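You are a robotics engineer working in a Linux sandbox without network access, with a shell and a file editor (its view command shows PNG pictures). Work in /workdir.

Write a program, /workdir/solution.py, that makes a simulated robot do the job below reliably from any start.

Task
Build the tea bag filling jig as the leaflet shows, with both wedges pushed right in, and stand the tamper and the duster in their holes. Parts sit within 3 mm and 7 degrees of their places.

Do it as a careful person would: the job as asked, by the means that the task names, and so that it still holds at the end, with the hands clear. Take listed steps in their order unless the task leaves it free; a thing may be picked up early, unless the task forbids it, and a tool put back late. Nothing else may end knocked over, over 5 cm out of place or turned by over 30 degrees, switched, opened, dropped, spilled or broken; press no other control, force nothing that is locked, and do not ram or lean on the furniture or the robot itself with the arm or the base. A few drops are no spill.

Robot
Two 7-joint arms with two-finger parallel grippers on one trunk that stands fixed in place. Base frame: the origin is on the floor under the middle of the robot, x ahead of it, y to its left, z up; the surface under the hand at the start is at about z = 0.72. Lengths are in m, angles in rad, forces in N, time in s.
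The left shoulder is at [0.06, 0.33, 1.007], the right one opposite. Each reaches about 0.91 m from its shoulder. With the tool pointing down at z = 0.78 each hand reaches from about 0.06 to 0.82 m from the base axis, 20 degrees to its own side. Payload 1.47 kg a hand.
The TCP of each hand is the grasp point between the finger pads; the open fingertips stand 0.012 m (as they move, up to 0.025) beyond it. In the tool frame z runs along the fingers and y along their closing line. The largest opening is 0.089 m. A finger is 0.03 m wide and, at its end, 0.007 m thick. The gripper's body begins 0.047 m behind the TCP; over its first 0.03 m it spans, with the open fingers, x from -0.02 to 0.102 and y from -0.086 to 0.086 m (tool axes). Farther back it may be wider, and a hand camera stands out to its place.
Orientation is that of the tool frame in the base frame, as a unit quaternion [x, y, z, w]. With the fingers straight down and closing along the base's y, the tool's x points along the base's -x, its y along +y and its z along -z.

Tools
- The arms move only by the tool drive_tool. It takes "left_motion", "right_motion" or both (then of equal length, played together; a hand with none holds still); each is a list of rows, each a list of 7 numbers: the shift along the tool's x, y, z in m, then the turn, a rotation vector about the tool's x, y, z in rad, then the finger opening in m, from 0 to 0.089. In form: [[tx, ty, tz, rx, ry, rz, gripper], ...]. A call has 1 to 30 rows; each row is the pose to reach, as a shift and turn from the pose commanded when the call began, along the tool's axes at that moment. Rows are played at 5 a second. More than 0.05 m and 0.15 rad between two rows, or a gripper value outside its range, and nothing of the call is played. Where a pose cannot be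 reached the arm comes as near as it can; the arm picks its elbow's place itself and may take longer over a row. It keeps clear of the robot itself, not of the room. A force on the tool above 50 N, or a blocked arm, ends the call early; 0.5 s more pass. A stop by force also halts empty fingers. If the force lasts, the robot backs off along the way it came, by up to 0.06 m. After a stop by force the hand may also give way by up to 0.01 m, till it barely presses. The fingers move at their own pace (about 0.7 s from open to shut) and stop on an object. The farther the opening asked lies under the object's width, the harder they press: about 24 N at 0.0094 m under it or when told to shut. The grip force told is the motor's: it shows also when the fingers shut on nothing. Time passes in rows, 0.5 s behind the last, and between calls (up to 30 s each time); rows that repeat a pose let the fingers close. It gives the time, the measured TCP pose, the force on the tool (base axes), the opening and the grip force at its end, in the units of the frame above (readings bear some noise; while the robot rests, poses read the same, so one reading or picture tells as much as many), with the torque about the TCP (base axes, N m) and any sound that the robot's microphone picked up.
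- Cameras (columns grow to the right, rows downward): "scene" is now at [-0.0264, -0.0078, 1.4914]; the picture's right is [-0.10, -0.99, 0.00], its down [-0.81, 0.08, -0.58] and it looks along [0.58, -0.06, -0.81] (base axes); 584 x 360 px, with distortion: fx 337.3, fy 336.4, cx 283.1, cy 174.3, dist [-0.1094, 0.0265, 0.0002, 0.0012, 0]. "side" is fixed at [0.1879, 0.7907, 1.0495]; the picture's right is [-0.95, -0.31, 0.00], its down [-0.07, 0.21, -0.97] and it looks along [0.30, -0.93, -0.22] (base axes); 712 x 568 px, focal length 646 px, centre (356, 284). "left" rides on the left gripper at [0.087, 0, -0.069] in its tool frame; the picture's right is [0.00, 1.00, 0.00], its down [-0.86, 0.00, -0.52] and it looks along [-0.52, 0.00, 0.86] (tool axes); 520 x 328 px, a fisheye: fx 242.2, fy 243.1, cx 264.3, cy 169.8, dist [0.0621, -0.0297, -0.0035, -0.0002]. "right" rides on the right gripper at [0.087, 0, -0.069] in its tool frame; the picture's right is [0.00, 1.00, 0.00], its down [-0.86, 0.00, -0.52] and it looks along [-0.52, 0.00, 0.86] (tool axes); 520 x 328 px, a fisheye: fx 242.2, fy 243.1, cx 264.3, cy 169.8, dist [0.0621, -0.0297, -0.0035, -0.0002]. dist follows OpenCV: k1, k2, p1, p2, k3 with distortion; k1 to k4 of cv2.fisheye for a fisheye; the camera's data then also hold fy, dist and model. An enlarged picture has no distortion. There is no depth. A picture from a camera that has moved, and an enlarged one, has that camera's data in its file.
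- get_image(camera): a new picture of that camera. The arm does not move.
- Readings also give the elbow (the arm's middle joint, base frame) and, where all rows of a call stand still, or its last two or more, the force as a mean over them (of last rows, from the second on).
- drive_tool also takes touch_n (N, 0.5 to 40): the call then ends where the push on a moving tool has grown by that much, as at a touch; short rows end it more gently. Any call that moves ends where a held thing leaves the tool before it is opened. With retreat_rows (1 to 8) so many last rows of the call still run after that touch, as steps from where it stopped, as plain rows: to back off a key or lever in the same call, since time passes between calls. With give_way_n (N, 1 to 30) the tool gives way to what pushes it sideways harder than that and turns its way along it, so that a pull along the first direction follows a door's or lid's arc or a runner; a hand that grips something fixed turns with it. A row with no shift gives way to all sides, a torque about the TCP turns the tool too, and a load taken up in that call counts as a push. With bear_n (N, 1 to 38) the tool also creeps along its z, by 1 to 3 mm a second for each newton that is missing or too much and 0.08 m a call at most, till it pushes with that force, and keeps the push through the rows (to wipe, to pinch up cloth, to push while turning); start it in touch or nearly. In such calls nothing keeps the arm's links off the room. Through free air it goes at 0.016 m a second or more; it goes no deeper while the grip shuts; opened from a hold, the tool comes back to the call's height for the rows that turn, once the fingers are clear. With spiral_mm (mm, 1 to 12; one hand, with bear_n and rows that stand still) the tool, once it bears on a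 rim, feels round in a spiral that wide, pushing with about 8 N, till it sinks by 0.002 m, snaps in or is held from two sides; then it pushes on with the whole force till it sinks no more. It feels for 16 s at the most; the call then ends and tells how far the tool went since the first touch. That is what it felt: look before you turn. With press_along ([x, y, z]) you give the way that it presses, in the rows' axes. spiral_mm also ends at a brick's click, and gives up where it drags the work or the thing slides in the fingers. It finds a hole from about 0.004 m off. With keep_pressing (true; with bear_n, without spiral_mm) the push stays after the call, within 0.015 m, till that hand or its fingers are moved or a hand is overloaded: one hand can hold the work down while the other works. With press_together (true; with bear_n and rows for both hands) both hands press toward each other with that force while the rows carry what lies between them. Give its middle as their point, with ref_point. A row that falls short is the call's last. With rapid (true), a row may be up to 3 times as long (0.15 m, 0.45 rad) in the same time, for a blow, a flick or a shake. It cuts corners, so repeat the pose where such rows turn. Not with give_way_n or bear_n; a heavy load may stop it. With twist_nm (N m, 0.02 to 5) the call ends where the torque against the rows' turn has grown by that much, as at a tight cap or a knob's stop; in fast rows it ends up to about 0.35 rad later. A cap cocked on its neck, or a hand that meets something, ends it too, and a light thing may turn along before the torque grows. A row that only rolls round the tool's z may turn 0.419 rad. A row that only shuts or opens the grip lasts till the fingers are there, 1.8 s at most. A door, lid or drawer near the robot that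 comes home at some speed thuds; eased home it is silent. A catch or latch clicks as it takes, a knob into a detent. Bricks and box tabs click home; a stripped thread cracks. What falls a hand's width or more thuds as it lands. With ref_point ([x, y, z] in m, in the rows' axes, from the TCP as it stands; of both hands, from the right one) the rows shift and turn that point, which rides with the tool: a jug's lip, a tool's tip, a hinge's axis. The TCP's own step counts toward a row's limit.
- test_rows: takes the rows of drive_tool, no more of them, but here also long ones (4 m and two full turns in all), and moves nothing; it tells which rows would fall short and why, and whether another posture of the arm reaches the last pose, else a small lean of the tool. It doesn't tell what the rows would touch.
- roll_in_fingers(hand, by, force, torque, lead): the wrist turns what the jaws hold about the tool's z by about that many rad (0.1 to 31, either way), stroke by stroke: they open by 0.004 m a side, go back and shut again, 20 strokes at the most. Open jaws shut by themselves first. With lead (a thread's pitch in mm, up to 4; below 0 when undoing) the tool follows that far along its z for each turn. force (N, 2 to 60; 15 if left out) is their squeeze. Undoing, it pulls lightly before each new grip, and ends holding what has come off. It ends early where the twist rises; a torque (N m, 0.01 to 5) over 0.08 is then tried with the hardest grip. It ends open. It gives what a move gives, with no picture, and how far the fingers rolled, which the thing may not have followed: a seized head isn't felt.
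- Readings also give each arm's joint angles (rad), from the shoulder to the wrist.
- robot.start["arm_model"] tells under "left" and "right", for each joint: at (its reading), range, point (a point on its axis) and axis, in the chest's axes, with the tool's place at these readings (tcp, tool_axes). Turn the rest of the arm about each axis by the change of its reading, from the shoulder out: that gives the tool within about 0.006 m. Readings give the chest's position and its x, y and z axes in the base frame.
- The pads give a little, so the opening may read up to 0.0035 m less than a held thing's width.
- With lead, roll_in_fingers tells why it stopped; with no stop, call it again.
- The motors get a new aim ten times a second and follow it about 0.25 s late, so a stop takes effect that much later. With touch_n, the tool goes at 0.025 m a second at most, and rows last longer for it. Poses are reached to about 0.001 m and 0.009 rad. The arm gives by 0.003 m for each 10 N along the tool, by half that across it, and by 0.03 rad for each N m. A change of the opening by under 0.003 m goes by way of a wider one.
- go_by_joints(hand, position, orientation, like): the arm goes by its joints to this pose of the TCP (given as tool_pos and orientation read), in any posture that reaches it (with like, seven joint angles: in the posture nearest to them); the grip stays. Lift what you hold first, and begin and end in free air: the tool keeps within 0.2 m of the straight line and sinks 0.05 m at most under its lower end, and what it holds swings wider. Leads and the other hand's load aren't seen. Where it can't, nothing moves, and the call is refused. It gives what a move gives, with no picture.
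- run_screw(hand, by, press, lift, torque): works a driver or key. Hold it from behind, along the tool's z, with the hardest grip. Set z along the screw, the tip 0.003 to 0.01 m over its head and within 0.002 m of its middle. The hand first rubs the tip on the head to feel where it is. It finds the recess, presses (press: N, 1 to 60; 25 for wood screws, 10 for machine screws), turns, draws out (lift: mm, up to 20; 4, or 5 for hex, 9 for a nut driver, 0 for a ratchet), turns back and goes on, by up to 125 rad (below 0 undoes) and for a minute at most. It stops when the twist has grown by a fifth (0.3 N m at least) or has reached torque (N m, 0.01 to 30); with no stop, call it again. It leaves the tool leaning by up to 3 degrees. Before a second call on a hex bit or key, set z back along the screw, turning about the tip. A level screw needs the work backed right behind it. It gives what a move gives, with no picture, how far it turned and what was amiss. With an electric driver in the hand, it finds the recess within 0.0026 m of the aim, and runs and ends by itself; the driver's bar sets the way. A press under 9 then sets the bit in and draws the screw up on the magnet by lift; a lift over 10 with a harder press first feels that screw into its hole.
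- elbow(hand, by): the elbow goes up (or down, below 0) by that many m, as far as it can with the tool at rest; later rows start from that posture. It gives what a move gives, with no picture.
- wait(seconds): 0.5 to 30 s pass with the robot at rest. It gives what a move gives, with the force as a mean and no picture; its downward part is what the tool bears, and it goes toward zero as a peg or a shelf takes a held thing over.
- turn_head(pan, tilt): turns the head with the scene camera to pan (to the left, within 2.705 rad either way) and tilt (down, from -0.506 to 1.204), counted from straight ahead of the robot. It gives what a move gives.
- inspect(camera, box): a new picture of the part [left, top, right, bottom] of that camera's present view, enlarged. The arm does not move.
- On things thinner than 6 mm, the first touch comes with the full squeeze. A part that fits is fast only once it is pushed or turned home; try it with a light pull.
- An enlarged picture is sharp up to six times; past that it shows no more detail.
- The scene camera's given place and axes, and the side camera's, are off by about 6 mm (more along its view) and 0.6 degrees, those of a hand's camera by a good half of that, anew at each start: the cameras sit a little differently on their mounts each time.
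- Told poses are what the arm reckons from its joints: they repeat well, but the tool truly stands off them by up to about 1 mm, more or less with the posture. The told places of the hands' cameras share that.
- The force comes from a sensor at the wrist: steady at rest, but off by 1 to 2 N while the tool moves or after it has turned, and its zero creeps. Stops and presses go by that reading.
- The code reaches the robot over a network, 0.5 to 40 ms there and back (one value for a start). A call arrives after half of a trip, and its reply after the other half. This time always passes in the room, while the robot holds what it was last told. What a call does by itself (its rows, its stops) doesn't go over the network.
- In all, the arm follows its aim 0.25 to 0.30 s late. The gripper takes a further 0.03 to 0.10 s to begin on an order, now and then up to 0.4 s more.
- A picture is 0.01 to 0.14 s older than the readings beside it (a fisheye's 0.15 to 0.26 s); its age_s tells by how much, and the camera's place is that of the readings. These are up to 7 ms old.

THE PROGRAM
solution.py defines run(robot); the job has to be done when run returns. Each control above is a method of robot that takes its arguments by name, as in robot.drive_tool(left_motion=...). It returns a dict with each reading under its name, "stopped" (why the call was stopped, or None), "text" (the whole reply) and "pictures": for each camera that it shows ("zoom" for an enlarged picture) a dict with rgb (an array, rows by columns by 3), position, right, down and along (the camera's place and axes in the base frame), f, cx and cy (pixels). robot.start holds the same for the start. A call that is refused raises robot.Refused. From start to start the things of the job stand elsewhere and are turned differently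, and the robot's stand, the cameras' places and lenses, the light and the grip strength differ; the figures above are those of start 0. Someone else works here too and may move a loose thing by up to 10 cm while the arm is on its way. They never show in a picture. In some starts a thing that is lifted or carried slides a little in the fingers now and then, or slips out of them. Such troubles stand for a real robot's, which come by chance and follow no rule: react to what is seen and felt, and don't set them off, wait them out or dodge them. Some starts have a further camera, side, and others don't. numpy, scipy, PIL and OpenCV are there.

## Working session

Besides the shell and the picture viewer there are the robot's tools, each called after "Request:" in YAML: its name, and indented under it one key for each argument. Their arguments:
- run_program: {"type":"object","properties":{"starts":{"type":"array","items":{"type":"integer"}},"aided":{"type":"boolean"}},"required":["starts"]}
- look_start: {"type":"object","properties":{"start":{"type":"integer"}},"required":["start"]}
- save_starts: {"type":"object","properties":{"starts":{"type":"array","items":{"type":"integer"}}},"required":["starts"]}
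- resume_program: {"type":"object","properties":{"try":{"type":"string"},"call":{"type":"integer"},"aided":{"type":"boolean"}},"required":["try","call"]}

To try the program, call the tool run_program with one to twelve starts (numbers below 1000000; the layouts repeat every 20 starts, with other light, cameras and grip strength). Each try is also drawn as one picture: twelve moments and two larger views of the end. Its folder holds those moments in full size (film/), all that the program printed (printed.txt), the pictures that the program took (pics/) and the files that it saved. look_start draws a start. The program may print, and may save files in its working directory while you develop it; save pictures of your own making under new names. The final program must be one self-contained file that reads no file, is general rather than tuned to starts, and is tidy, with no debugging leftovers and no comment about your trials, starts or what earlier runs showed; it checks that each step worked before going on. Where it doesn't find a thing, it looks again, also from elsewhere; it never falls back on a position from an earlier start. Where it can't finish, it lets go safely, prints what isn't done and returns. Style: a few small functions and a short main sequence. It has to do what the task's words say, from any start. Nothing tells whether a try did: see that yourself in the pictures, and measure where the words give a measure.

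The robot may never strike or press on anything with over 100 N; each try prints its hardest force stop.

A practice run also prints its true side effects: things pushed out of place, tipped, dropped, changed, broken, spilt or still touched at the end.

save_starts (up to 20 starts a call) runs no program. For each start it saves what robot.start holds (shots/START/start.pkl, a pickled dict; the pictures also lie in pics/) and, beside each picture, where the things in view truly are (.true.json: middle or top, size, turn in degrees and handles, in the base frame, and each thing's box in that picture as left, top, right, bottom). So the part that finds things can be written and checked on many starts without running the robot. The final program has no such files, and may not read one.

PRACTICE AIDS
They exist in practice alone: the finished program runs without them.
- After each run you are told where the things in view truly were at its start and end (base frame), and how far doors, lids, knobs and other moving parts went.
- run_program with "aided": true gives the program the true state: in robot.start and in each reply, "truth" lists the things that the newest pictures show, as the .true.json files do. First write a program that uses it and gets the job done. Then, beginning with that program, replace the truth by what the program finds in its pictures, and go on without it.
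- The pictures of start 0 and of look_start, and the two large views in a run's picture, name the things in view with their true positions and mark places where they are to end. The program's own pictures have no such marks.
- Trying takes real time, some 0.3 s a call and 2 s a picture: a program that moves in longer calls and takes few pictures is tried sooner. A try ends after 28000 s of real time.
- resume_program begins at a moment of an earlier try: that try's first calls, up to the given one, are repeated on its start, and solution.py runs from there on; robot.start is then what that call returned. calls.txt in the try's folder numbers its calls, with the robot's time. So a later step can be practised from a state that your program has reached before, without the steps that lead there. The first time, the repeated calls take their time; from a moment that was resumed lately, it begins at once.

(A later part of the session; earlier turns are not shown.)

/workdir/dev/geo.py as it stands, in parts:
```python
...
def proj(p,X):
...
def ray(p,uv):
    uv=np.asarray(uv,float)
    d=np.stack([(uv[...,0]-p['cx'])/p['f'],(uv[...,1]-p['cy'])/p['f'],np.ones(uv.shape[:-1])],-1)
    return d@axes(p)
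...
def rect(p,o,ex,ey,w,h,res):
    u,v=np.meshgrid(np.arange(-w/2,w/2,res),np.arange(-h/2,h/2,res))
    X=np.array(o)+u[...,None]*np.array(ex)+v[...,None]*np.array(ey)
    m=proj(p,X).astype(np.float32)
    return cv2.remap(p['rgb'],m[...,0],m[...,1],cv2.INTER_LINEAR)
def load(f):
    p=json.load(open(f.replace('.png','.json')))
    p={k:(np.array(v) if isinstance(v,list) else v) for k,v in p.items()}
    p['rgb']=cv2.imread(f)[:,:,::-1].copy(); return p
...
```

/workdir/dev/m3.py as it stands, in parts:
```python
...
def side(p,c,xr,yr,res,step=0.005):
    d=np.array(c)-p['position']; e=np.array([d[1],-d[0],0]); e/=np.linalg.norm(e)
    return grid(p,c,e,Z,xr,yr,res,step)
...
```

View /workdir/v/m.png

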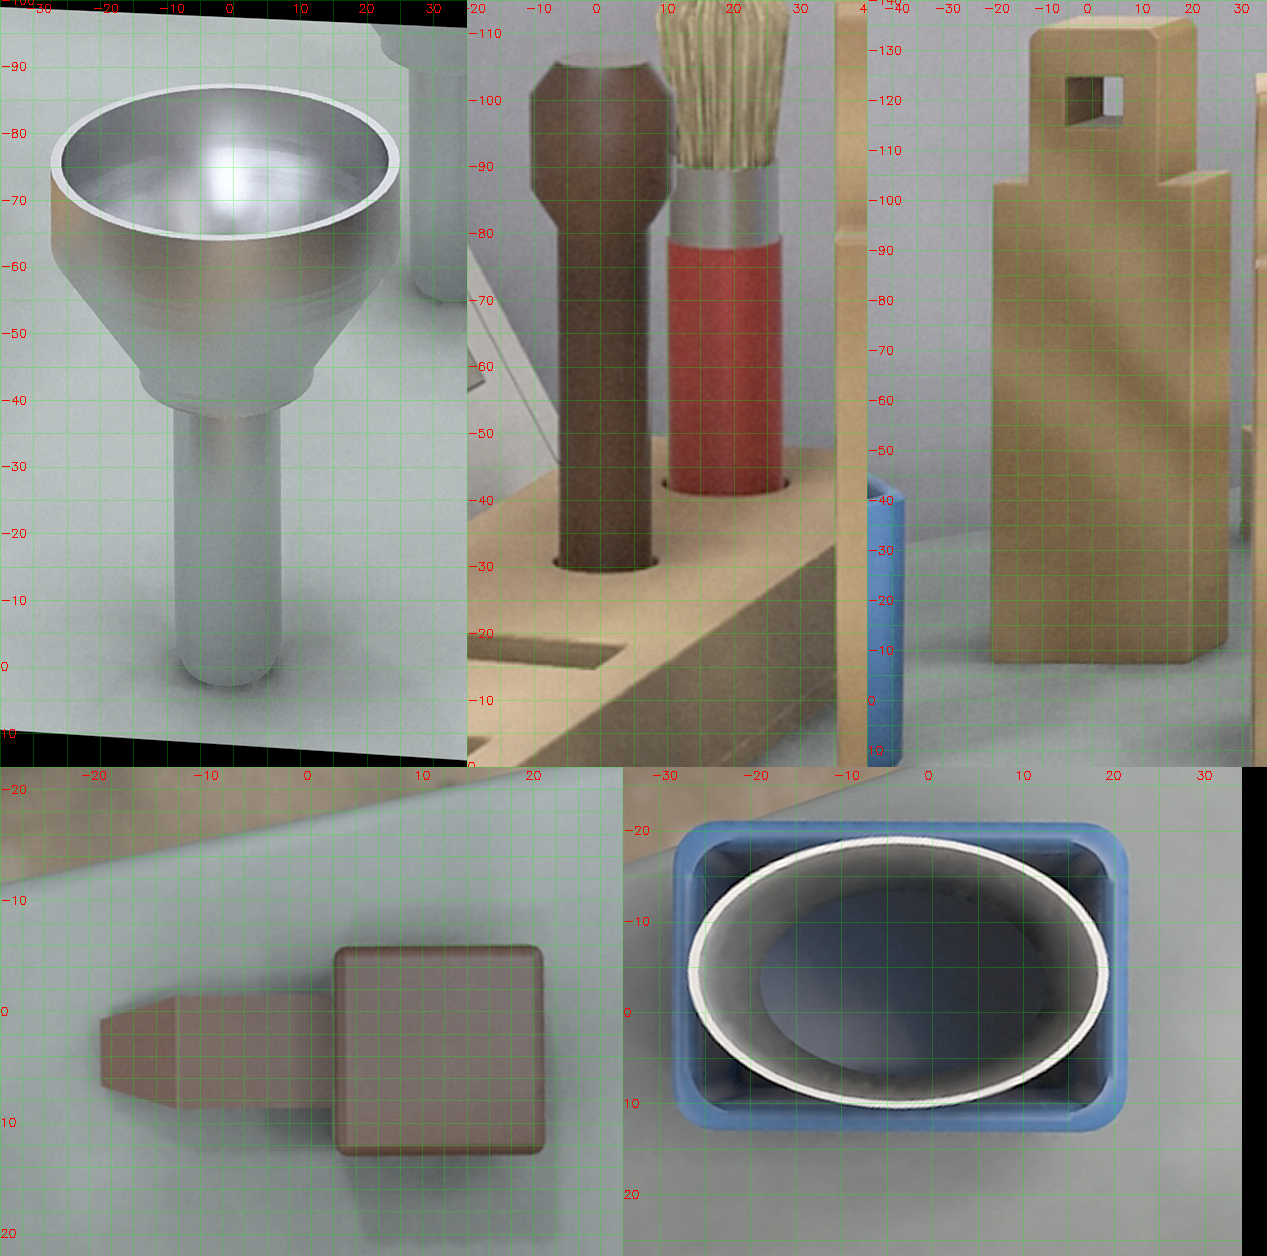

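View /workdir/v/m2.png

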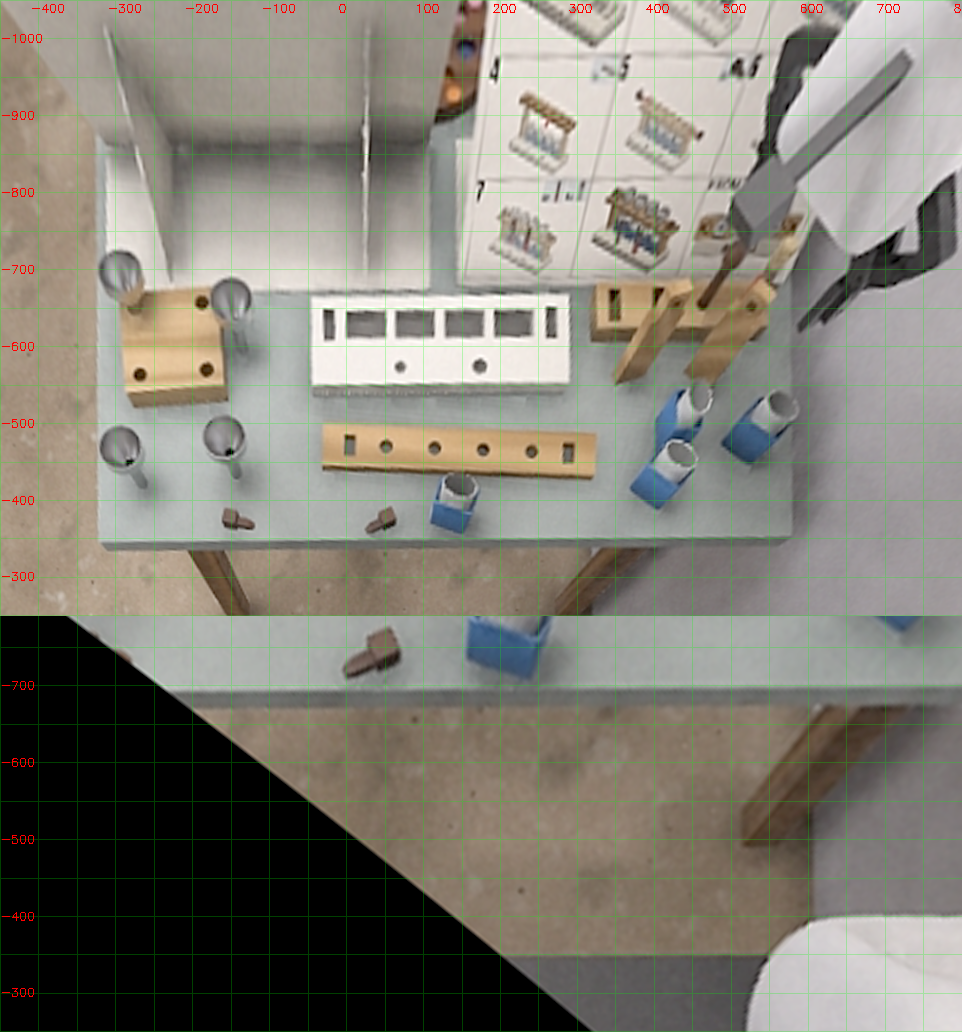

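```bash
cd /workdir; mkdir -p src; cat > src/a_shapes.py <<'EOF'
"""Build the tea bag filling jig.

The parts are found by matching their shapes to enlarged pictures.  Each is gripped where the hand
has room both at the part and at its seat, lined up with the seat in one picture of the hand's own
camera, set in by touch, and looked at again before the next one is fetched.
"""
import time
from dataclasses import dataclass
from functools import lru_cache

import cv2
import numpy as np
from scipy.optimize import least_squares
from scipy.spatial import ConvexHull
from scipy.spatial.transform import Rotation

MM = 0.001
DEG = np.pi / 180
X, Y, Z = np.eye(3)


class Trouble(Exception):
    """A step did not work."""


# ---------------------------------------------------------------- poses (4 x 4 matrices)

def frame(shift=(0, 0, 0), turn=(0, 0, 0)):
    pose = np.eye(4)
    pose[:3, :3], pose[:3, 3] = Rotation.from_rotvec(turn).as_matrix(), shift
    return pose


def inverse(pose):
    return np.linalg.inv(pose)


def carry(pose, points):
    return points @ pose[:3, :3].T + pose[:3, 3]


def shifted(pose, shift):
    return frame(shift) @ pose


def turn_of(pose):
    return Rotation.from_matrix(pose[..., :3, :3]).as_rotvec()


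def unit(vectors):
    return vectors / (np.linalg.norm(vectors, axis=-1, keepdims=True) + 1e-12)


# ---------------------------------------------------------------- shapes (sizes in mm)

def oblong(length, width, z, x=0, y=0, radius=0):
    """Corners of a level rectangle, rounded by the radius."""
    angles = np.linspace(0, np.pi / 2, 4 if radius else 1)
    return np.array([[x + sx * (length / 2 - radius) + radius * np.cos(a + k * np.pi / 2),
                      y + sy * (width / 2 - radius) + radius * np.sin(a + k * np.pi / 2), z]
                     for k, (sx, sy) in enumerate([(1, 1), (-1, 1), (-1, -1), (1, -1)]) for a in angles])


def oval(length, width, z, x=0, y=0):
    a = np.arange(32) * np.pi / 16
    return np.c_[x + 0.5015 * length * np.cos(a), y + 0.5015 * width * np.sin(a), np.full(32, z)]


def block(xs, ys, zs):
    return np.array([[x, y, z] for x in xs for y in ys for z in zs], float)


def lathed(*profile):
    return np.vstack([oval(diameter, diameter, z) for diameter, z in profile])


def eased(length, width, height, radius, ease, x=0):
    """A box with rounded corners whose top and bottom edges are eased."""
    levels = [(0, ease), (0.3 * ease, 0.3 * ease), (ease, 0)]
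    levels += [(height - z, inset) for z, inset in levels]
    return np.vstack([oblong(length - 2 * i, width - 2 * i, z, x, 0, max(radius - i, 0.01)) for z, i in levels])


class Shape:
    """Convex pieces, with points along their edges and along marks (rims of holes) on their faces."""

    def __init__(self, pieces, marks=(), step=2.0):
        hulls = [ConvexHull(np.asarray(piece) * MM) for piece in pieces]
        self.solids = [np.unique(hull.equations.round(7), axis=0) for hull in hulls]
        self.bounds = [(hull.min_bound, hull.max_bound) for hull in hulls]
        self.corners = np.vstack([hull.points[hull.vertices] for hull in hulls])
        rows = []
        for hull, solid in zip(hulls, self.solids):
            edges = self.sample(self.hull_edges(hull), step * MM)
            others = [other for other in self.solids if other is not solid]
            rows.append(edges[np.all([outside(o, edges[:, :3]) > 5e-5 for o in others] + [edges[:, 12] > 0], axis=0)])
        for rim, normal in marks:
            rows.append(self.sample([(a, b, normal, normal) for a, b in zip(rim * MM, np.roll(rim * MM, 1, 0))],
                                    step * MM))
        rows = np.vstack(rows)
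        self.points, self.tangents, self.left, self.right = np.split(rows[:, :12], 4, axis=1)
        self.lengths = rows[:, 12]
        bend = np.sum(self.left * self.right, axis=1)
        self.sharp = (bend < 0.4) | (bend > 0.99999)
        self.skin = np.vstack([self.corners, self.points])
        self.skin = self.skin[np.unique((self.skin / (1.5 * step * MM)).round(), axis=0, return_index=True)[1]]
        self.low, self.high = self.corners.min(0), self.corners.max(0)
        self.middle, self.radius = (self.low + self.high) / 2, np.linalg.norm(self.high - self.low) / 2

    @staticmethod
    def hull_edges(hull):
        normals = hull.equations[:, :3]
        return [(*hull.points[np.delete(hull.simplices[i], k)], normals[i], normals[j])
                for i, around in enumerate(hull.neighbors) for k, j in enumerate(around)
                if j > i and normals[i] @ normals[j] < 0.9999]

    @staticmethod
    def sample(edges, step):
        rows = []
        for a, b, left, right in edges:
            length = np.linalg.norm(b - a)
            count = max(1, round(length / step))
            rows += [[*(a + (b - a) * (k + 0.5) / count), *((b - a) / length), *left, *right, length / count]
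                     for k in range(count) if length > 0.2 * MM]
        return np.array(rows)

    def shown(self, eyes):
        """Which edge points form an outline or a crease for each eye (given in the shape's frame)."""
        left = eyes @ self.left.T - np.sum(self.points * self.left, axis=1) > 0
        right = eyes @ self.right.T - np.sum(self.points * self.right, axis=1) > 0
        return (left != right) | (left & self.sharp)

    def hides(self, points, eye):
        """Which points lie behind the shape as seen from the eye."""
        hidden = np.zeros(len(points), bool)
        rays = eye - points
        for solid in self.solids:
            start, slope = points @ solid[:, :3].T + solid[:, 3] + 0.1 * MM, rays @ solid[:, :3].T + 1e-12
            enter = np.where(slope < 0, -start / slope, 0).max(axis=1)
            leave = np.where(slope > 0, -start / slope, 1).min(axis=1)
            hidden |= np.maximum(enter, 0) < np.minimum(leave, 1)
        return hidden

    def distance(self, points, limit):
        """How near the points come to the shape, up to the limit; below 0 inside it."""
        for solid, (low, high) in zip(self.solids, self.bounds):
            margin = max(limit, 0)
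            near = points[np.all((points > low - margin) & (points < high + margin), axis=1)]
            if len(near):
                limit = min(limit, outside(solid, near).min())
        return limit


def outside(solid, points):
    return (points @ solid[:, :3].T + solid[:, 3]).max(axis=1)


ROW_X, TOOL_X = 20, -35                      # rows of seats across the base, from its middle
POCKETS_Y, POSTS_Y, TOOLS_Y = (-93, -31, 31, 93), (-140, 140), {"tamper": 50, "duster": -50}
BASE_TOP, FLOOR, SHOULDER, BAR_THICK, COLLAR = 24, 8, 95, 12, 43

SHAPES = {
    "base": Shape([block((-55, 55), (-162, 162), (0, BASE_TOP))],
                  [(oblong(35.4, 51.4, BASE_TOP, ROW_X, y), Z) for y in POCKETS_Y]
                  + [(oblong(41.2, 15.2, BASE_TOP, ROW_X, y), Z) for y in POSTS_Y]
                  + [(oval(d, d, BASE_TOP, TOOL_X, y), Z) for d, y in zip((15.6, 19.6), TOOLS_Y.values())], step=3),
    "holder": Shape([eased(50, 34, 50, 4, 1), np.vstack([oval(41.2, 26.5, z) for z in (40, 74)])],
                    [(oval(39.6, 24.9, 74), Z)]),
    "upright": Shape([block((-7, 7), (-20, 20), (0, SHOULDER)),
                      np.vstack([block((-7, 7), (-13, 13), (SHOULDER, 125)), block((-7, 7), (-11, 11), (127,))])],
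                     [(oblong(10.4, 11.6, side * 7, 112.2)[:, ::-1], side * X) for side in (-1, 1)]),
    "bar": Shape([block((-175, 175), (-27, 27), (0, BAR_THICK))],
                 [(rim, side * Z) for z, side in ((BAR_THICK, 1), (0, -1)) for rim in
                  [oval(17.6, 17.6, z, y) for y in POCKETS_Y] + [oblong(15.2, 27.2, z, y) for y in POSTS_Y]], step=3),
    "wedge": Shape([eased(18, 18, 18, 1, 1, 10.5),
                    np.vstack([block((-12.5, 2), (-5, 5), (0, 9.5)), block((-19.5,), (-3, 3), (0, 6))])], step=1),
    "funnel": Shape([lathed((13, 0), (16, 2), (16, COLLAR)), lathed((26, COLLAR), (26, 45)),
                     lathed((26, 45), (52, 63), (52, 75))], [(oval(49, 49, 75), Z)]),
    "tamper": Shape([lathed((11, 0), (14, 2), (14, 70)), lathed((14, 70), (22, 76), (22, 90), (14, 95))]),
    "duster": Shape([lathed((15, 0), (18, 2), (18, 58), (17.4, 70)), lathed((16, 70), (21, 91), (14, 97))],
                    [(oval(18, 18, 58)[k:k + 2], unit(oval(18, 18, 0)[k])) for k in range(31)]),
}


def fingertip(gap):
    """How far the fingertips stand beyond the TCP at this opening."""
    return np.interp(gap, np.array([0, 15, 30, 40, 55, 70, 89]) * MM, np.array([24.3, 25, 25, 24, 21.7, 18.3, 12]) * MM)


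@lru_cache(None)
def hand_shape(gap_mm):
    """The gripper with its camera and the wrist behind it, in the tool frame."""
    half, tip = gap_mm / 2, fingertip(gap_mm * MM) / MM
    knuckle_y, knuckle_z = (np.interp(gap_mm, [0, 30, 55, 89], v) for v in ([52, 66, 76, 87], [-40, -47, -55, -70]))
    finger = [block((-16, 16), (half, half + 7), (tip - 41, tip)),
              block((-9, 9), (half + 6, half + 14), (tip - 41, tip - 9)),
              np.vstack([block((-14, 14), (half + 2, half + 16), (tip - 41,)),
                         block((-14, 14), (half / 2 + 5, half + 22), (tip - 68,))]),
              np.vstack([block((-8, 8), (half + 16,), (tip - 42,)), block((-8, 8), (45,), (knuckle_z - 26,)),
                         block((-8, 8), (knuckle_y,), (knuckle_z - 4, knuckle_z + 4))])]
    body = [np.vstack([block((-22, 22), (-51, 51), (-47,)), block((-36, 36), (-52, 52), (-125,)),
                       oval(80, 90, -160)]),
            lathed((84, -160), (84, -215)), block((-59, -30), (-20, 20), (-120, -81)),
            np.vstack([block((x,), (-14, 14), (z,)) for x, z in ((73, -77), (95, -65), (107, -87), (85, -99))]),
            np.vstack([block((30,), (-6, 6), (-130, -116)), block((82,), (-6, 6), (-97, -83))])]
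    return Shape(finger + [piece * (1, -1, 1) for piece in finger] + body, step=3)

EOF
cat > src/b_vision.py <<'EOF'

# ---------------------------------------------------------------- matching shapes to pictures

class View:
    """An enlarged (undistorted) picture, its camera's pose, and the robot's hands that may hide things."""

    def __init__(self, picture, mount=np.eye(4), hands=()):
        self.told = np.eye(4)
        self.told[:3] = np.column_stack([picture[key] for key in ("right", "down", "along", "position")])
        self.told[:3, :3] = Rotation.from_matrix(self.told[:3, :3]).as_matrix()
        self.pose, self.hands = self.told @ mount, list(hands)
        self.f, self.centre = picture["f"], np.array([picture["cx"], picture["cy"]]) - 0.5
        self.rgb = picture["rgb"].astype(np.float32)
        self.smooth = cv2.GaussianBlur(self.rgb, (0, 0), 0.8)
        self.size = np.array(self.rgb.shape[1::-1])
        self.fields = {}

    def project(self, points):
        local = (points - self.pose[:3, 3]) @ self.pose[:3, :3]
        return self.f * local[..., :2] / np.maximum(local[..., 2:], 0.01) + self.centre

    def inside(self, pixels, border=3):
        return np.all((pixels > border) & (pixels < self.size - 1 - border), axis=-1)

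    def scale(self, point):
        """Pixels per metre at the point."""
        return self.f / max((point - self.pose[:3, 3]) @ self.pose[:3, 2], 0.05)

    def field(self, blur):
        """The direction of the picture's edges as a doubled angle, about 1 long on a clear edge."""
        if blur not in self.fields:
            image = cv2.GaussianBlur(np.sqrt(self.rgb), (0, 0), max(0.9, 0.6 * blur))
            gx, gy = (cv2.Sobel(image, cv2.CV_32F, *order, scale=1 / 8) for order in ((1, 0), (0, 1)))
            xx, yy, xy = (cv2.GaussianBlur(a.sum(axis=2), (0, 0), 0.7 * blur) for a in (gx * gx, gy * gy, gx * gy))
            faint = (0.13 / max(1.0, 0.6 * blur)) ** 2
            self.fields[blur] = np.dstack([xx - yy, 2 * xy]) / (xx + yy + faint)[..., None]
        return self.fields[blur]

    def visible(self, shape, pose, blockers=()):
        """Indices of the shape's edge points that this view shows."""
        eye = carry(inverse(pose), self.pose[:3, 3])
        index = np.flatnonzero(shape.shown(eye))
        index = index[self.inside(self.project(carry(pose, shape.points[index])))]
        for other, place in [(shape, pose), *blockers, *self.hands]:
            into = inverse(place) @ pose
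            index = index[~other.hides(carry(into, shape.points[index]), carry(into, eye))]
        return index

    def trace(self, points, tangents):
        """Pixels of edge points, the edges' normals there, and how far they are foreshortened."""
        pixels = self.project(points)
        along = self.project(points + tangents * MM) - pixels
        return pixels, unit(along[..., ::-1] * (1, -1)), np.linalg.norm(along, axis=-1)


def lookup(image, pixels):
    flat = pixels.reshape(-1, 2).astype(np.float32)
    grid = np.resize(flat, (len(flat) // 1000 + 1, 1000, 2))
    values = cv2.remap(image, grid, None, cv2.INTER_LINEAR, borderMode=cv2.BORDER_REPLICATE)
    return values.reshape(grid.shape[0] * 1000, -1)[:len(flat)].reshape(*pixels.shape[:-1], -1)


def agreement(view, points, tangents, blur):
    """How well the picture's edges run along the given ones, and the weight of each point."""
    pixels, normals, stretch = view.trace(points, tangents)
    field = lookup(view.field(blur), pixels)
    nx, ny = normals[..., 0], normals[..., 1]
    return field[..., 0] * (nx * nx - ny * ny) + field[..., 1] * 2 * nx * ny, stretch * view.inside(pixels)


def scores(shape, poses, views, slack):
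    """For many poses at once: how well the shape's edges match the views, within about the slack."""
    total, seen = np.zeros(len(poses)), np.zeros(len(poses))
    stride = max(1, int(slack / MM / 1.5))
    for view in views:
        blur = max(1, round(0.6 * slack * view.scale(poses[:, :3, 3].mean(axis=0))))
        for start in range(0, len(poses), 1000):
            turns, places = poses[start:start + 1000, :3, :3], poses[start:start + 1000, :3, 3]
            which, index = np.nonzero(shape.shown(np.einsum("nij,ni->nj", turns, view.pose[:3, 3] - places)))
            which, index = which[::stride], index[::stride]
            points = np.einsum("nij,nj->ni", turns[which], shape.points[index]) + places[which]
            match, weight = agreement(view, points, np.einsum("nij,nj->ni", turns[which], shape.tangents[index]), blur)
            lengths = shape.lengths[index] * (weight + 1e-9) / (np.bincount(which, weight)[which] + 1e-6)
            share = np.bincount(which, weight > 0, len(turns)) / np.maximum(np.bincount(which, None, len(turns)), 1)
            mean = np.bincount(which, lengths * match, len(turns)) / (np.bincount(which, lengths, len(turns)) + 1e-12)
            total[start:start + 1000] += share * mean
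            seen[start:start + 1000] += share
    return total / np.maximum(seen, 0.8)


def edge_offsets(view, pixels, normals, reach):
    """How far along each normal the nearest clear edge lies (pixels), and how clear it is."""
    steps = np.arange(-np.ceil(2 * reach) - 3, np.ceil(2 * reach) + 4) / 2
    line = pixels[:, None] + steps[:, None] * normals[:, None]
    along = (normals[:, ::-1] * (1, -1))[:, None]
    profile = sum(lookup(view.smooth, line + k * along) for k in (-1.2, 0, 1.2)) / 3
    slope = np.linalg.norm(profile[:, 2:] - profile[:, :-2], axis=2) / np.sqrt(profile[:, 1:-1].mean(axis=2) + 10)
    before, middle, after = slope[:, :-2], slope[:, 1:-1], slope[:, 2:]
    clear = np.where((middle >= before) & (middle > after), middle ** 2 / (middle ** 2 + 0.5 ** 2), 0)
    best = np.argmax(clear * middle ** 0.3 * np.exp(-(steps[2:-2] / reach) ** 2), axis=1)
    before, middle, after, clear = (a[np.arange(len(best)), best] for a in (before, middle, after, clear))
    fraction = np.clip((before - after) / (2 * np.minimum(before - 2 * middle + after, -1e-9)), -0.5, 0.5)
    return steps[2:-2][best] + fraction / 2, clear


@dataclass
class Match:
    pose: np.ndarray
    quality: float          # share of the visible edges that the pictures bear out
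    seen: float             # share of the outline that is in view


def fit(shape, guess, views, spread, blockers=(), reach=3 * MM, axes=None, prior=None):
    """Draw a pose onto the edges of the views.

    spread gives how far the shape may lie from the prior (the guess, if there is none): three shifts
    and three turns, along and about the given axes (by default the base frame's, at the shape's origin).
    """
    prior = guess if prior is None else prior
    axes = frame(prior[:3, 3]) if axes is None else axes
    local = inverse(axes) @ prior

    def posed(change):
        return axes @ frame(change[:3], change[3:]) @ local

    first = inverse(axes) @ guess @ inverse(local)
    change, stiffness = np.r_[first[:3, 3], turn_of(first)], np.diag(1 / np.square(spread))
    for round_, width in enumerate(reach * np.array([1, 0.8, 0.6, 0.45, 0.3, 0.2, 0.12, 0.1, 0.1])):
        pose, nudged = posed(change), [posed(change + 1e-5 * e) for e in np.eye(6)]
        if round_ % 4 == 0:
            indices = [view.visible(shape, pose, blockers) for view in views]
        normal, pull, found, length = stiffness.copy(), -stiffness @ change, 0.0, 1e-9
        for view, index in zip(views, indices):
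            if len(index) < 5:
                continue
            points = carry(pose, shape.points[index])
            pixels, normals, stretch = view.trace(points, shape.tangents[index] @ pose[:3, :3].T)
            window = max(1.5, width * view.scale(points.mean(axis=0)))
            offsets, clear = edge_offsets(view, pixels, normals, window)
            slopes = np.column_stack([np.sum((view.project(carry(p, shape.points[index])) - pixels) * normals, axis=1)
                                      for p in nudged]) / 1e-5
            span = stretch * shape.lengths[index] / MM
            weight = span * clear / (1 + (2.5 * offsets / window) ** 2) ** 2 / 8
            normal += slopes.T * weight @ slopes
            pull += slopes.T @ (weight * offsets)
            found += np.sum(span * np.minimum(1, 2 * clear) * (np.abs(offsets) < 0.75 * window))
            length += span.sum()
        change = change + np.linalg.solve(normal, pull)
    pose = posed(change)
    seen = [shape.lengths[index].sum() / shape.lengths[shape.shown(carry(inverse(pose), view.pose[:3, 3]))].sum()
            for view, index in zip(views, indices)]
    return Match(pose, found / length, max(seen))

EOF
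cat > dev/dbg.py <<'EOF'
def draw(view,items,zoom=1.0,blockers=(),crop=None):
    im=cv2.resize(view.rgb.astype(np.uint8)[:,:,::-1],None,fx=zoom,fy=zoom,interpolation=cv2.INTER_CUBIC).copy()
    allpx=[]
    for it in items:
        shape,pose=it[:2]; col=it[2] if len(it)>2 else (0,255,0)
        idx=view.visible(shape,pose,[b for b in blockers if b[1] is not pose])
        px=(view.project(carry(pose,shape.points[idx]))+0.5)*zoom-0.5; allpx.append(px)
        for u,v in px: cv2.circle(im,(int(round(u*16)),int(round(v*16))),10,col,-1,cv2.LINE_AA,4)
    if crop is not None:
        px=np.vstack(allpx); lo=np.maximum(px.min(0)-crop,0).astype(int); hi=(px.max(0)+crop).astype(int); im=im[lo[1]:hi[1],lo[0]:hi[0]]
    return im
def sheet(ims,cols,size,name):
    res=[]
    for im in ims:
        k=min(size[1]/im.shape[0],size[0]/im.shape[1])
        a=cv2.resize(im,None,fx=k,fy=k,interpolation=cv2.INTER_CUBIC if k>1 else cv2.INTER_AREA)
        c=np.zeros((size[1],size[0],3),np.uint8); c[:a.shape[0],:a.shape[1]]=a[:size[1],:size[0]]; res.append(c)
    while len(res)%cols: res.append(np.zeros_like(res[0]))
    cv2.imwrite(name,np.vstack([np.hstack(res[i:i+cols]) for i in range(0,len(res),cols)]))
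def fmt(T): return f"{np.round(T[:3,3]*1000,1)} {np.round(turn_of(T)/DEG,2)}"
KIND={'jig base':'base','bag holder':'holder','upright':'upright','funnel bar':'bar','locking wedge':'wedge','leaf funnel':'funnel','leaf tamper':'tamper','leaf duster':'duster'}
def true_pose(t):
    k=KIND[t['name']]
    return k,frame([*t['centre'][:2],t['foot_top_z'][0]],Z*DEG*(t['yaw']+(90 if k=='base' else 0)))
def truth_of(start):
    import json,glob
    T={}
    for f in glob.glob(f'/workdir/shots/{start%20}/pics/*.true.json'):
        for t in json.load(open(f))['things']: T[(t['name'],tuple(t['centre']))]=t
    return [true_pose(t) for t in T.values()]
EOF
cat > dev/L.py <<'EOF'
import glob,pickle,sys
for _f in sorted(glob.glob('/workdir/src/*.py'))+['/workdir/dev/dbg.py']:
    exec(compile(open(_f).read(),_f,'exec'))
np.set_printoptions(suppress=True,linewidth=200)
EOF
cat > dev/t1.py <<'EOF'
from L import *
S=pickle.load(open('runs/004_start0/shots.pkl','rb')); S.update({k:v for k,v in pickle.load(open('runs/003_start0/shots.pkl','rb')).items() if not k.startswith('upr')})
T=truth_of(0)
print({k:len(s.points) for k,s in SHAPES.items()},len(hand_shape(40).skin))
def near(k,xy): return min([p for kk,p in T if kk==k],key=lambda p:np.linalg.norm(p[:2,3]-xy))
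ims=[]
for n,k,xy in [('base_l','base',(0,0)),('bar_l','bar',(0,0)),('holder_top','holder',(.378,-.13)),('holder_side','holder',(.378,-.13)),('wedge_top','wedge',(.37,.14)),('wedge_side','wedge',(.37,.14)),('funnel_side','funnel',(.436,.147)),('s_funnel','funnel',(.425,.27)),('upright_side','upright',(.555,-.45)),('upright_side2','upright',(.555,-.45)),('upright_side2','duster',(0,0)),('upright_side','tamper',(0,0))]:
    v=View(S[n]); g=near(k,xy); sh=SHAPES[k]; t=time.time()
    H=np.array([shifted(g,(x,y,0)) for x in np.arange(-12,13,1.5)*MM for y in np.arange(-12,13,1.5)*MM])
    sc=scores(sh,H,[v],2*MM); t1=time.time()
    m=fit(sh,H[sc.argmax()],[v],[.01,.01,.004,.005,.005,.05],reach=2*MM)
    print(n,k,round(sc.max(),2),fmt(inverse(frame(g[:3,3]))@m.pose@inverse(g)@frame(g[:3,3])),round(m.quality,2),round(m.seen,2),round(t1-t,2),round(time.time()-t1,2))
    ims.append(draw(v,[(sh,m.pose)],3,crop=30))
sheet(ims,4,(450,450),'v/m.png')
EOF
PYTHONPATH=dev python dev/t1.py
```

```text
Traceback (most recent call last):
  File "/workdir/dev/t1.py", line 1, in <module>
    from L import *
  File "/workdir/dev/L.py", line 3, in <module>
    exec(compile(open(_f).read(),_f,'exec'))
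    ~~~~^^^^^^^^^^^^^^^^^^^^^^^^^^^^^^^^^^^^
  File "/workdir/src/a_shapes.py", line 11, in <module>
    import cv2
ModuleNotFoundError: No module named 'cv2'
```

View /workdir/v/m.png

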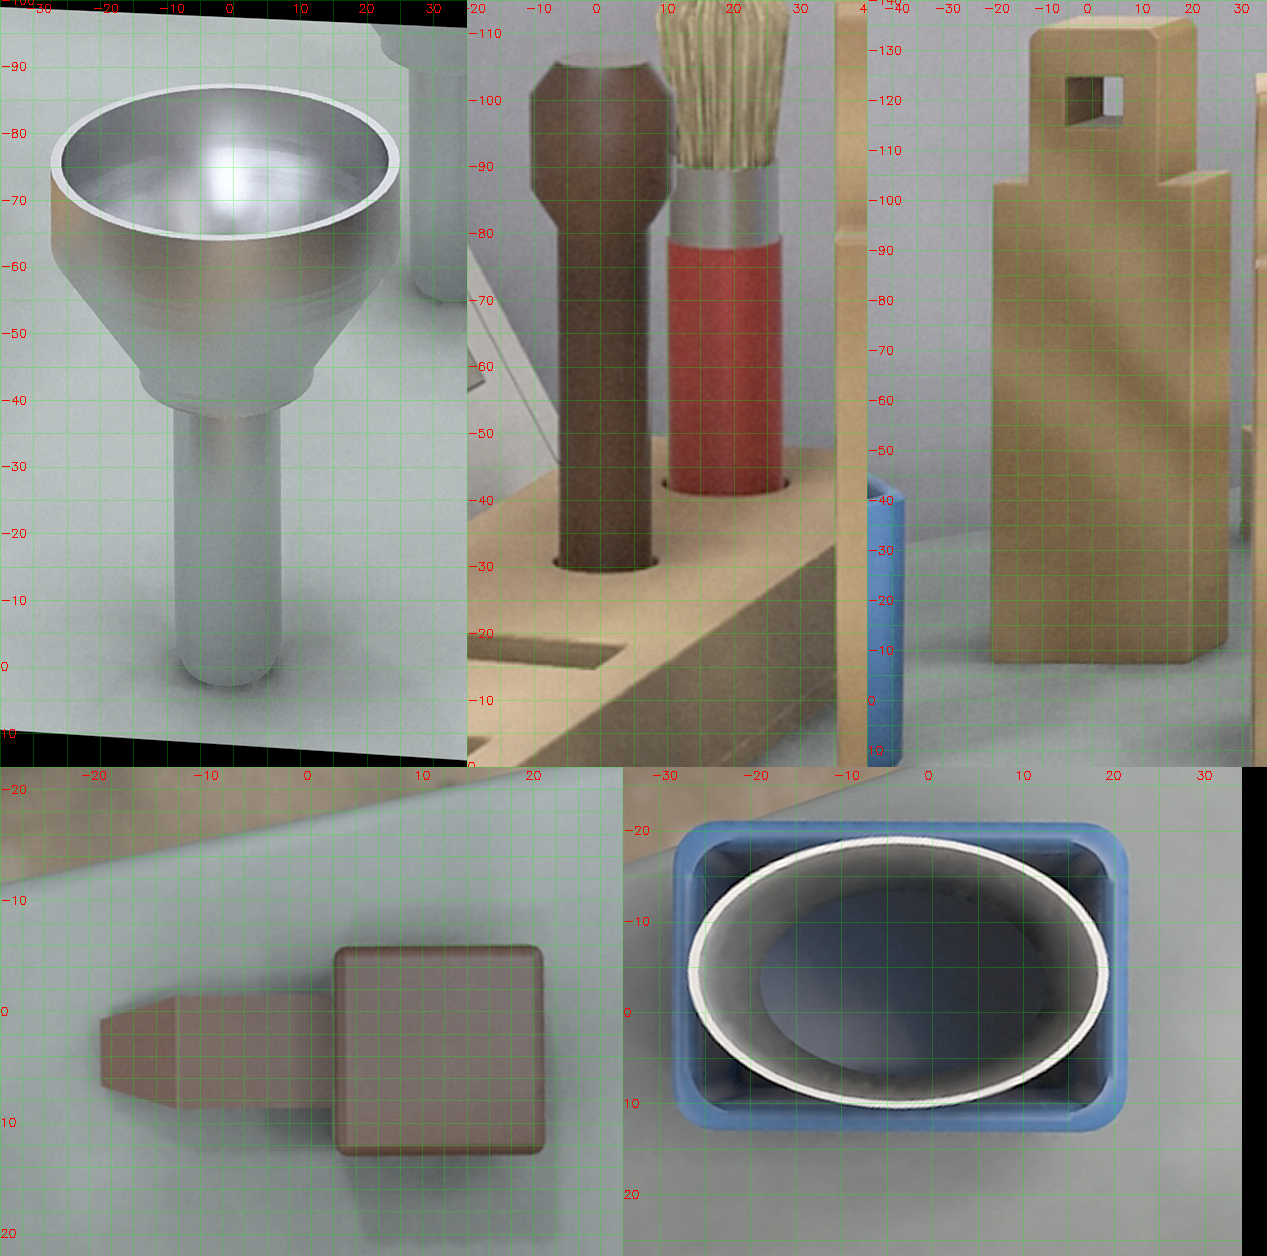

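```bash
cd /workdir; python dev/t1.py
```

```text
{'base': 984, 'holder': 1416, 'upright': 430, 'bar': 924, 'wedge': 880, 'funnel': 1600, 'tamper': 1728, 'duster': 1822} 1577
base_l base 0.58 [-4.1 -1.7 -1.2] [-0.04  0.06 -0.13] 0.94 0.5 0.19 0.02
bar_l bar 0.62 [-5.1 -1.4 -1. ] [-0.03  0.03  0.29] 1.0 0.52 0.11 0.02
holder_top holder 0.96 [-5.1 -2.   1.8] [-0.01  0.27 -0.28] 0.9 1.0 0.06 0.02
holder_side holder 0.8 [-4.2 -1.5 -1.1] [ 0.34 -0.07  0.04] 0.89 0.9 0.08 0.02
wedge_top wedge 0.77 [ 3.6 -0.3  2.8] [-0.1  -0.01  0.57] 0.98 1.0 0.07 0.02
wedge_side wedge 0.81 [-0.2 -0.5  3.6] [ 0.01 -0.06 -0.06] 0.68 0.95 0.08 0.02
funnel_side funnel 0.74 [ 2.  -0.4  3.3] [-0.15 -0.06 -0.71] 0.89 0.94 0.09 0.02
s_funnel funnel 0.84 [-0.6  3.2  2.8] [-0.4   0.21  0.01] 0.99 0.99 0.13 0.02
upright_side upright 0.69 [ 0.2 -3.1 -3.8] [ 0.02  0.06 -1.88] 0.91 0.99 0.07 0.02
upright_side2 upright 0.69 [-2.  -1.  -5.1] [ 0.13  0.11 -0.02] 0.92 0.99 0.07 0.02
upright_side2 duster 0.5 [-4.6  1.2 -2.7] [-0.03  0.03 -0.12] 0.77 0.94 0.06 0.02
upright_side tamper 0.59 [-0.2 -3.5 -3.2] [ 0.01 -0.   -0.28] 0.79 0.98 0.05 0.01
```

View /workdir/v/m.png

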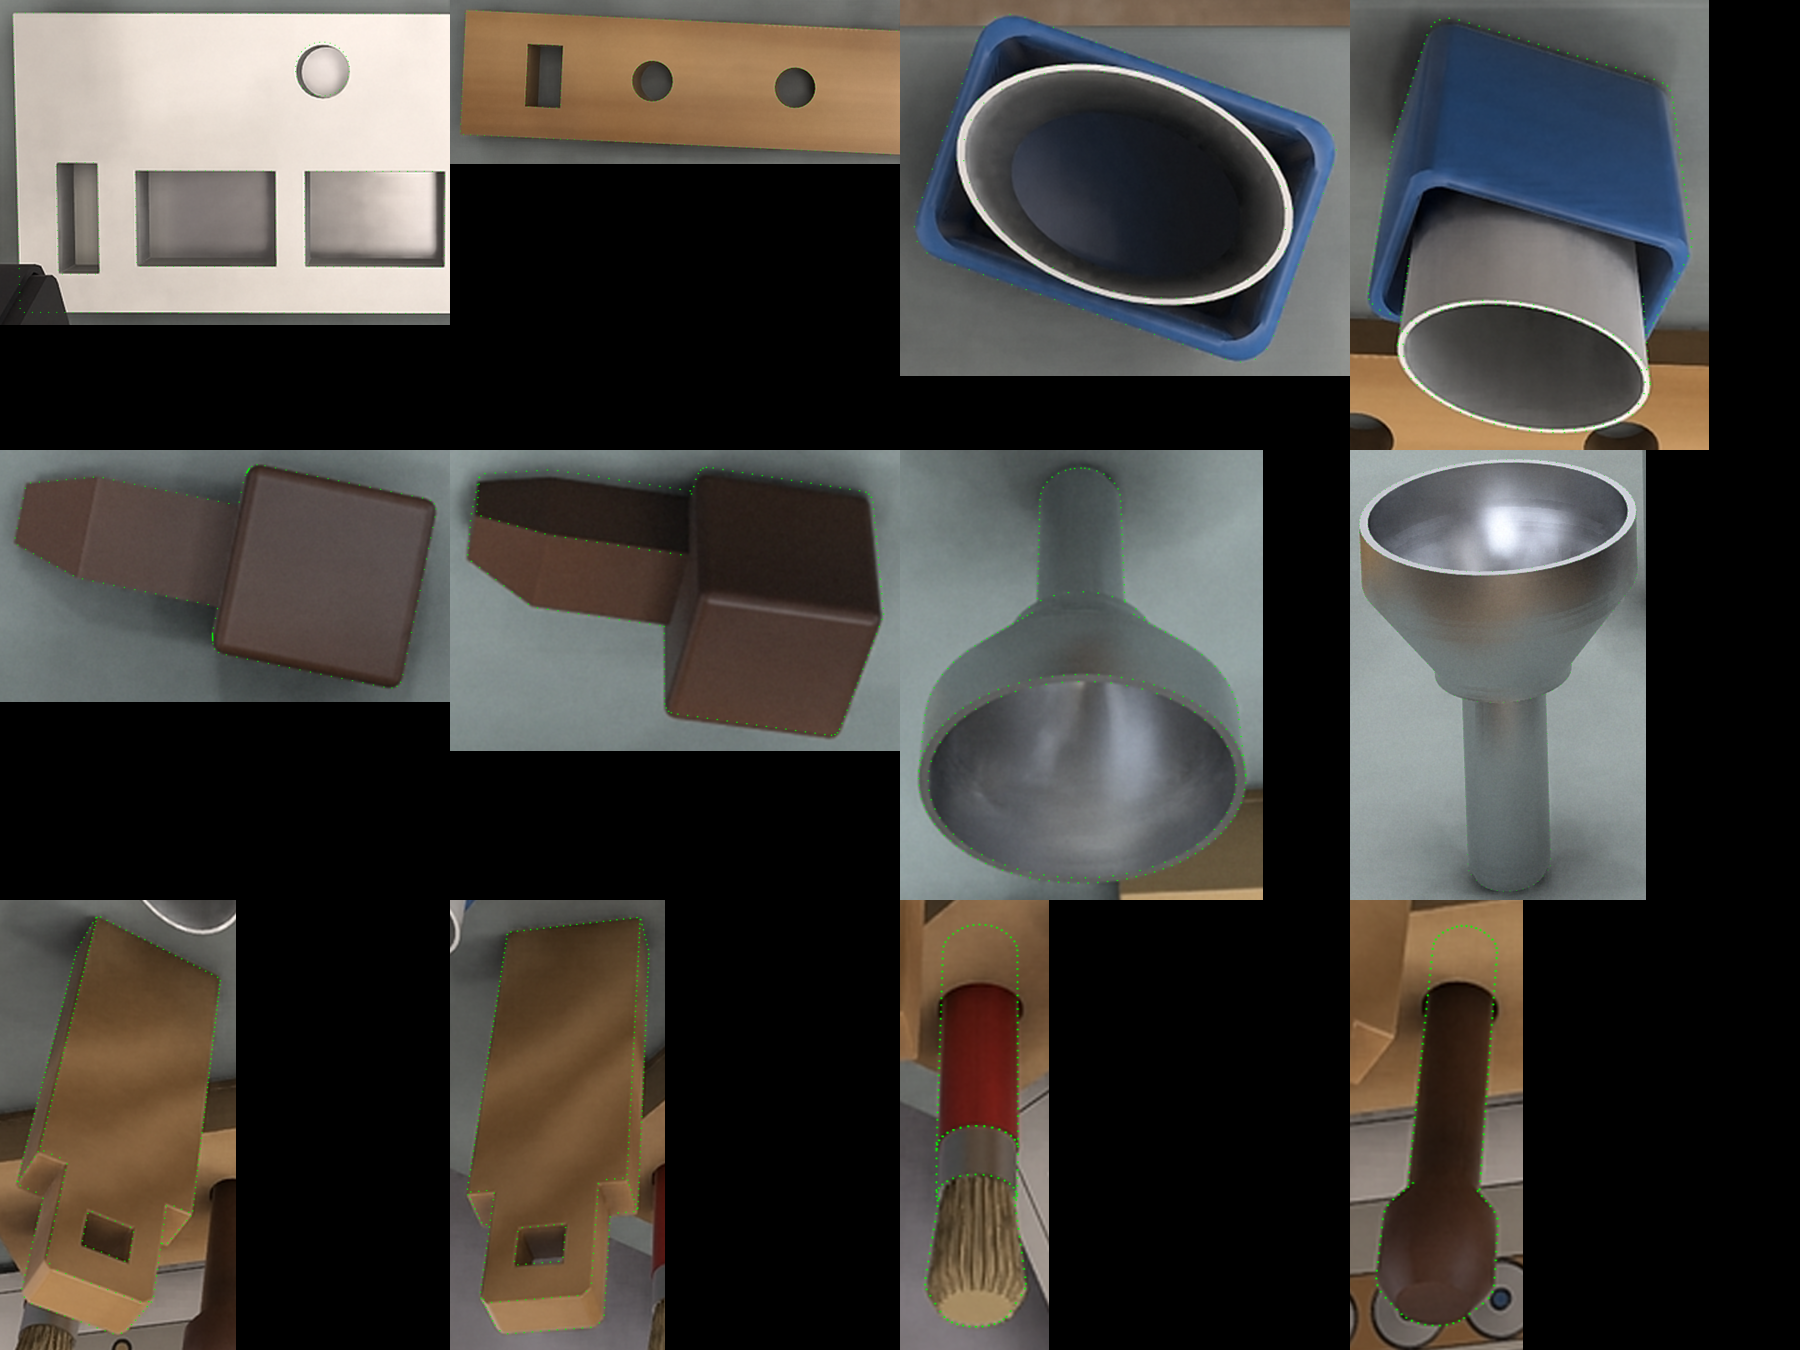

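```bash
cd /workdir; cat > dev/m4.py <<'EOF'
import sys; sys.path.insert(0,'dev')
from geo import *
from scipy.optimize import least_squares
sc=load('shots/0/pics/000_scene.png'); sd=load('shots/0/pics/000_side.png')
for n,a,b in [('stand top right',(291,52),(212,178)),('leaflet TL',(300,27),(165,175))]:
    r=least_squares(lambda X:np.r_[proj(sc,X)-a,proj(sd,X)-b],[0.7,0,0.9]); print(n,r.x.round(3),r.fun.round(1))
for n,b,y in [('rib apex L',(37,249),0.245),('rib apex R',(168,220),-0.025),('leaflet TR',(274,162),-0.565),('stand top',(0,200),0.3)]:
    d=ray(sd,np.array(b)); print(n,(sd['position']+d*(y-sd['position'][1])/d[1]).round(3))
import json,glob
ims=[]
for i in range(20):
    p=load(f'shots/{i}/pics/000_scene.png'); b=[t for t in json.load(open(f'shots/{i}/pics/000_scene.true.json'))['things'] if t['name']=='jig base'][0]['centre']
    im=rect(p,[b[0]-0.02,b[1],0.72],[0,-1,0],[-1,0,0],1.04,0.56,0.0025)[:,:,::-1].copy()
    cv2.rectangle(im,(int((0.52-0.44)/0.0025),int((0.28-0.105)/0.0025)),(int((0.52+0.46)/0.0025),int((0.28+0.23)/0.0025)),(0,255,0),1)
    cv2.putText(im,str(i),(4,16),0,0.6,(0,255,255),2); ims.append(im)
cv2.imwrite('v/m.png',np.vstack([np.hstack(ims[i:i+4]) for i in range(0,20,4)]))
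EOF
python dev/m4.py
```

```text
stand top right [ 0.716 -0.103  0.985] [-0.4 -1.1  0.5  0.6]
leaflet TL [ 0.828 -0.142  0.986] [-0.2 -0.4  0.2  0.2]
rib apex L [0.729 0.245 0.931]
rib apex R [ 0.748 -0.025  0.929]
leaflet TR [ 0.829 -0.565  0.992]
stand top [0.713 0.3   0.989]
```

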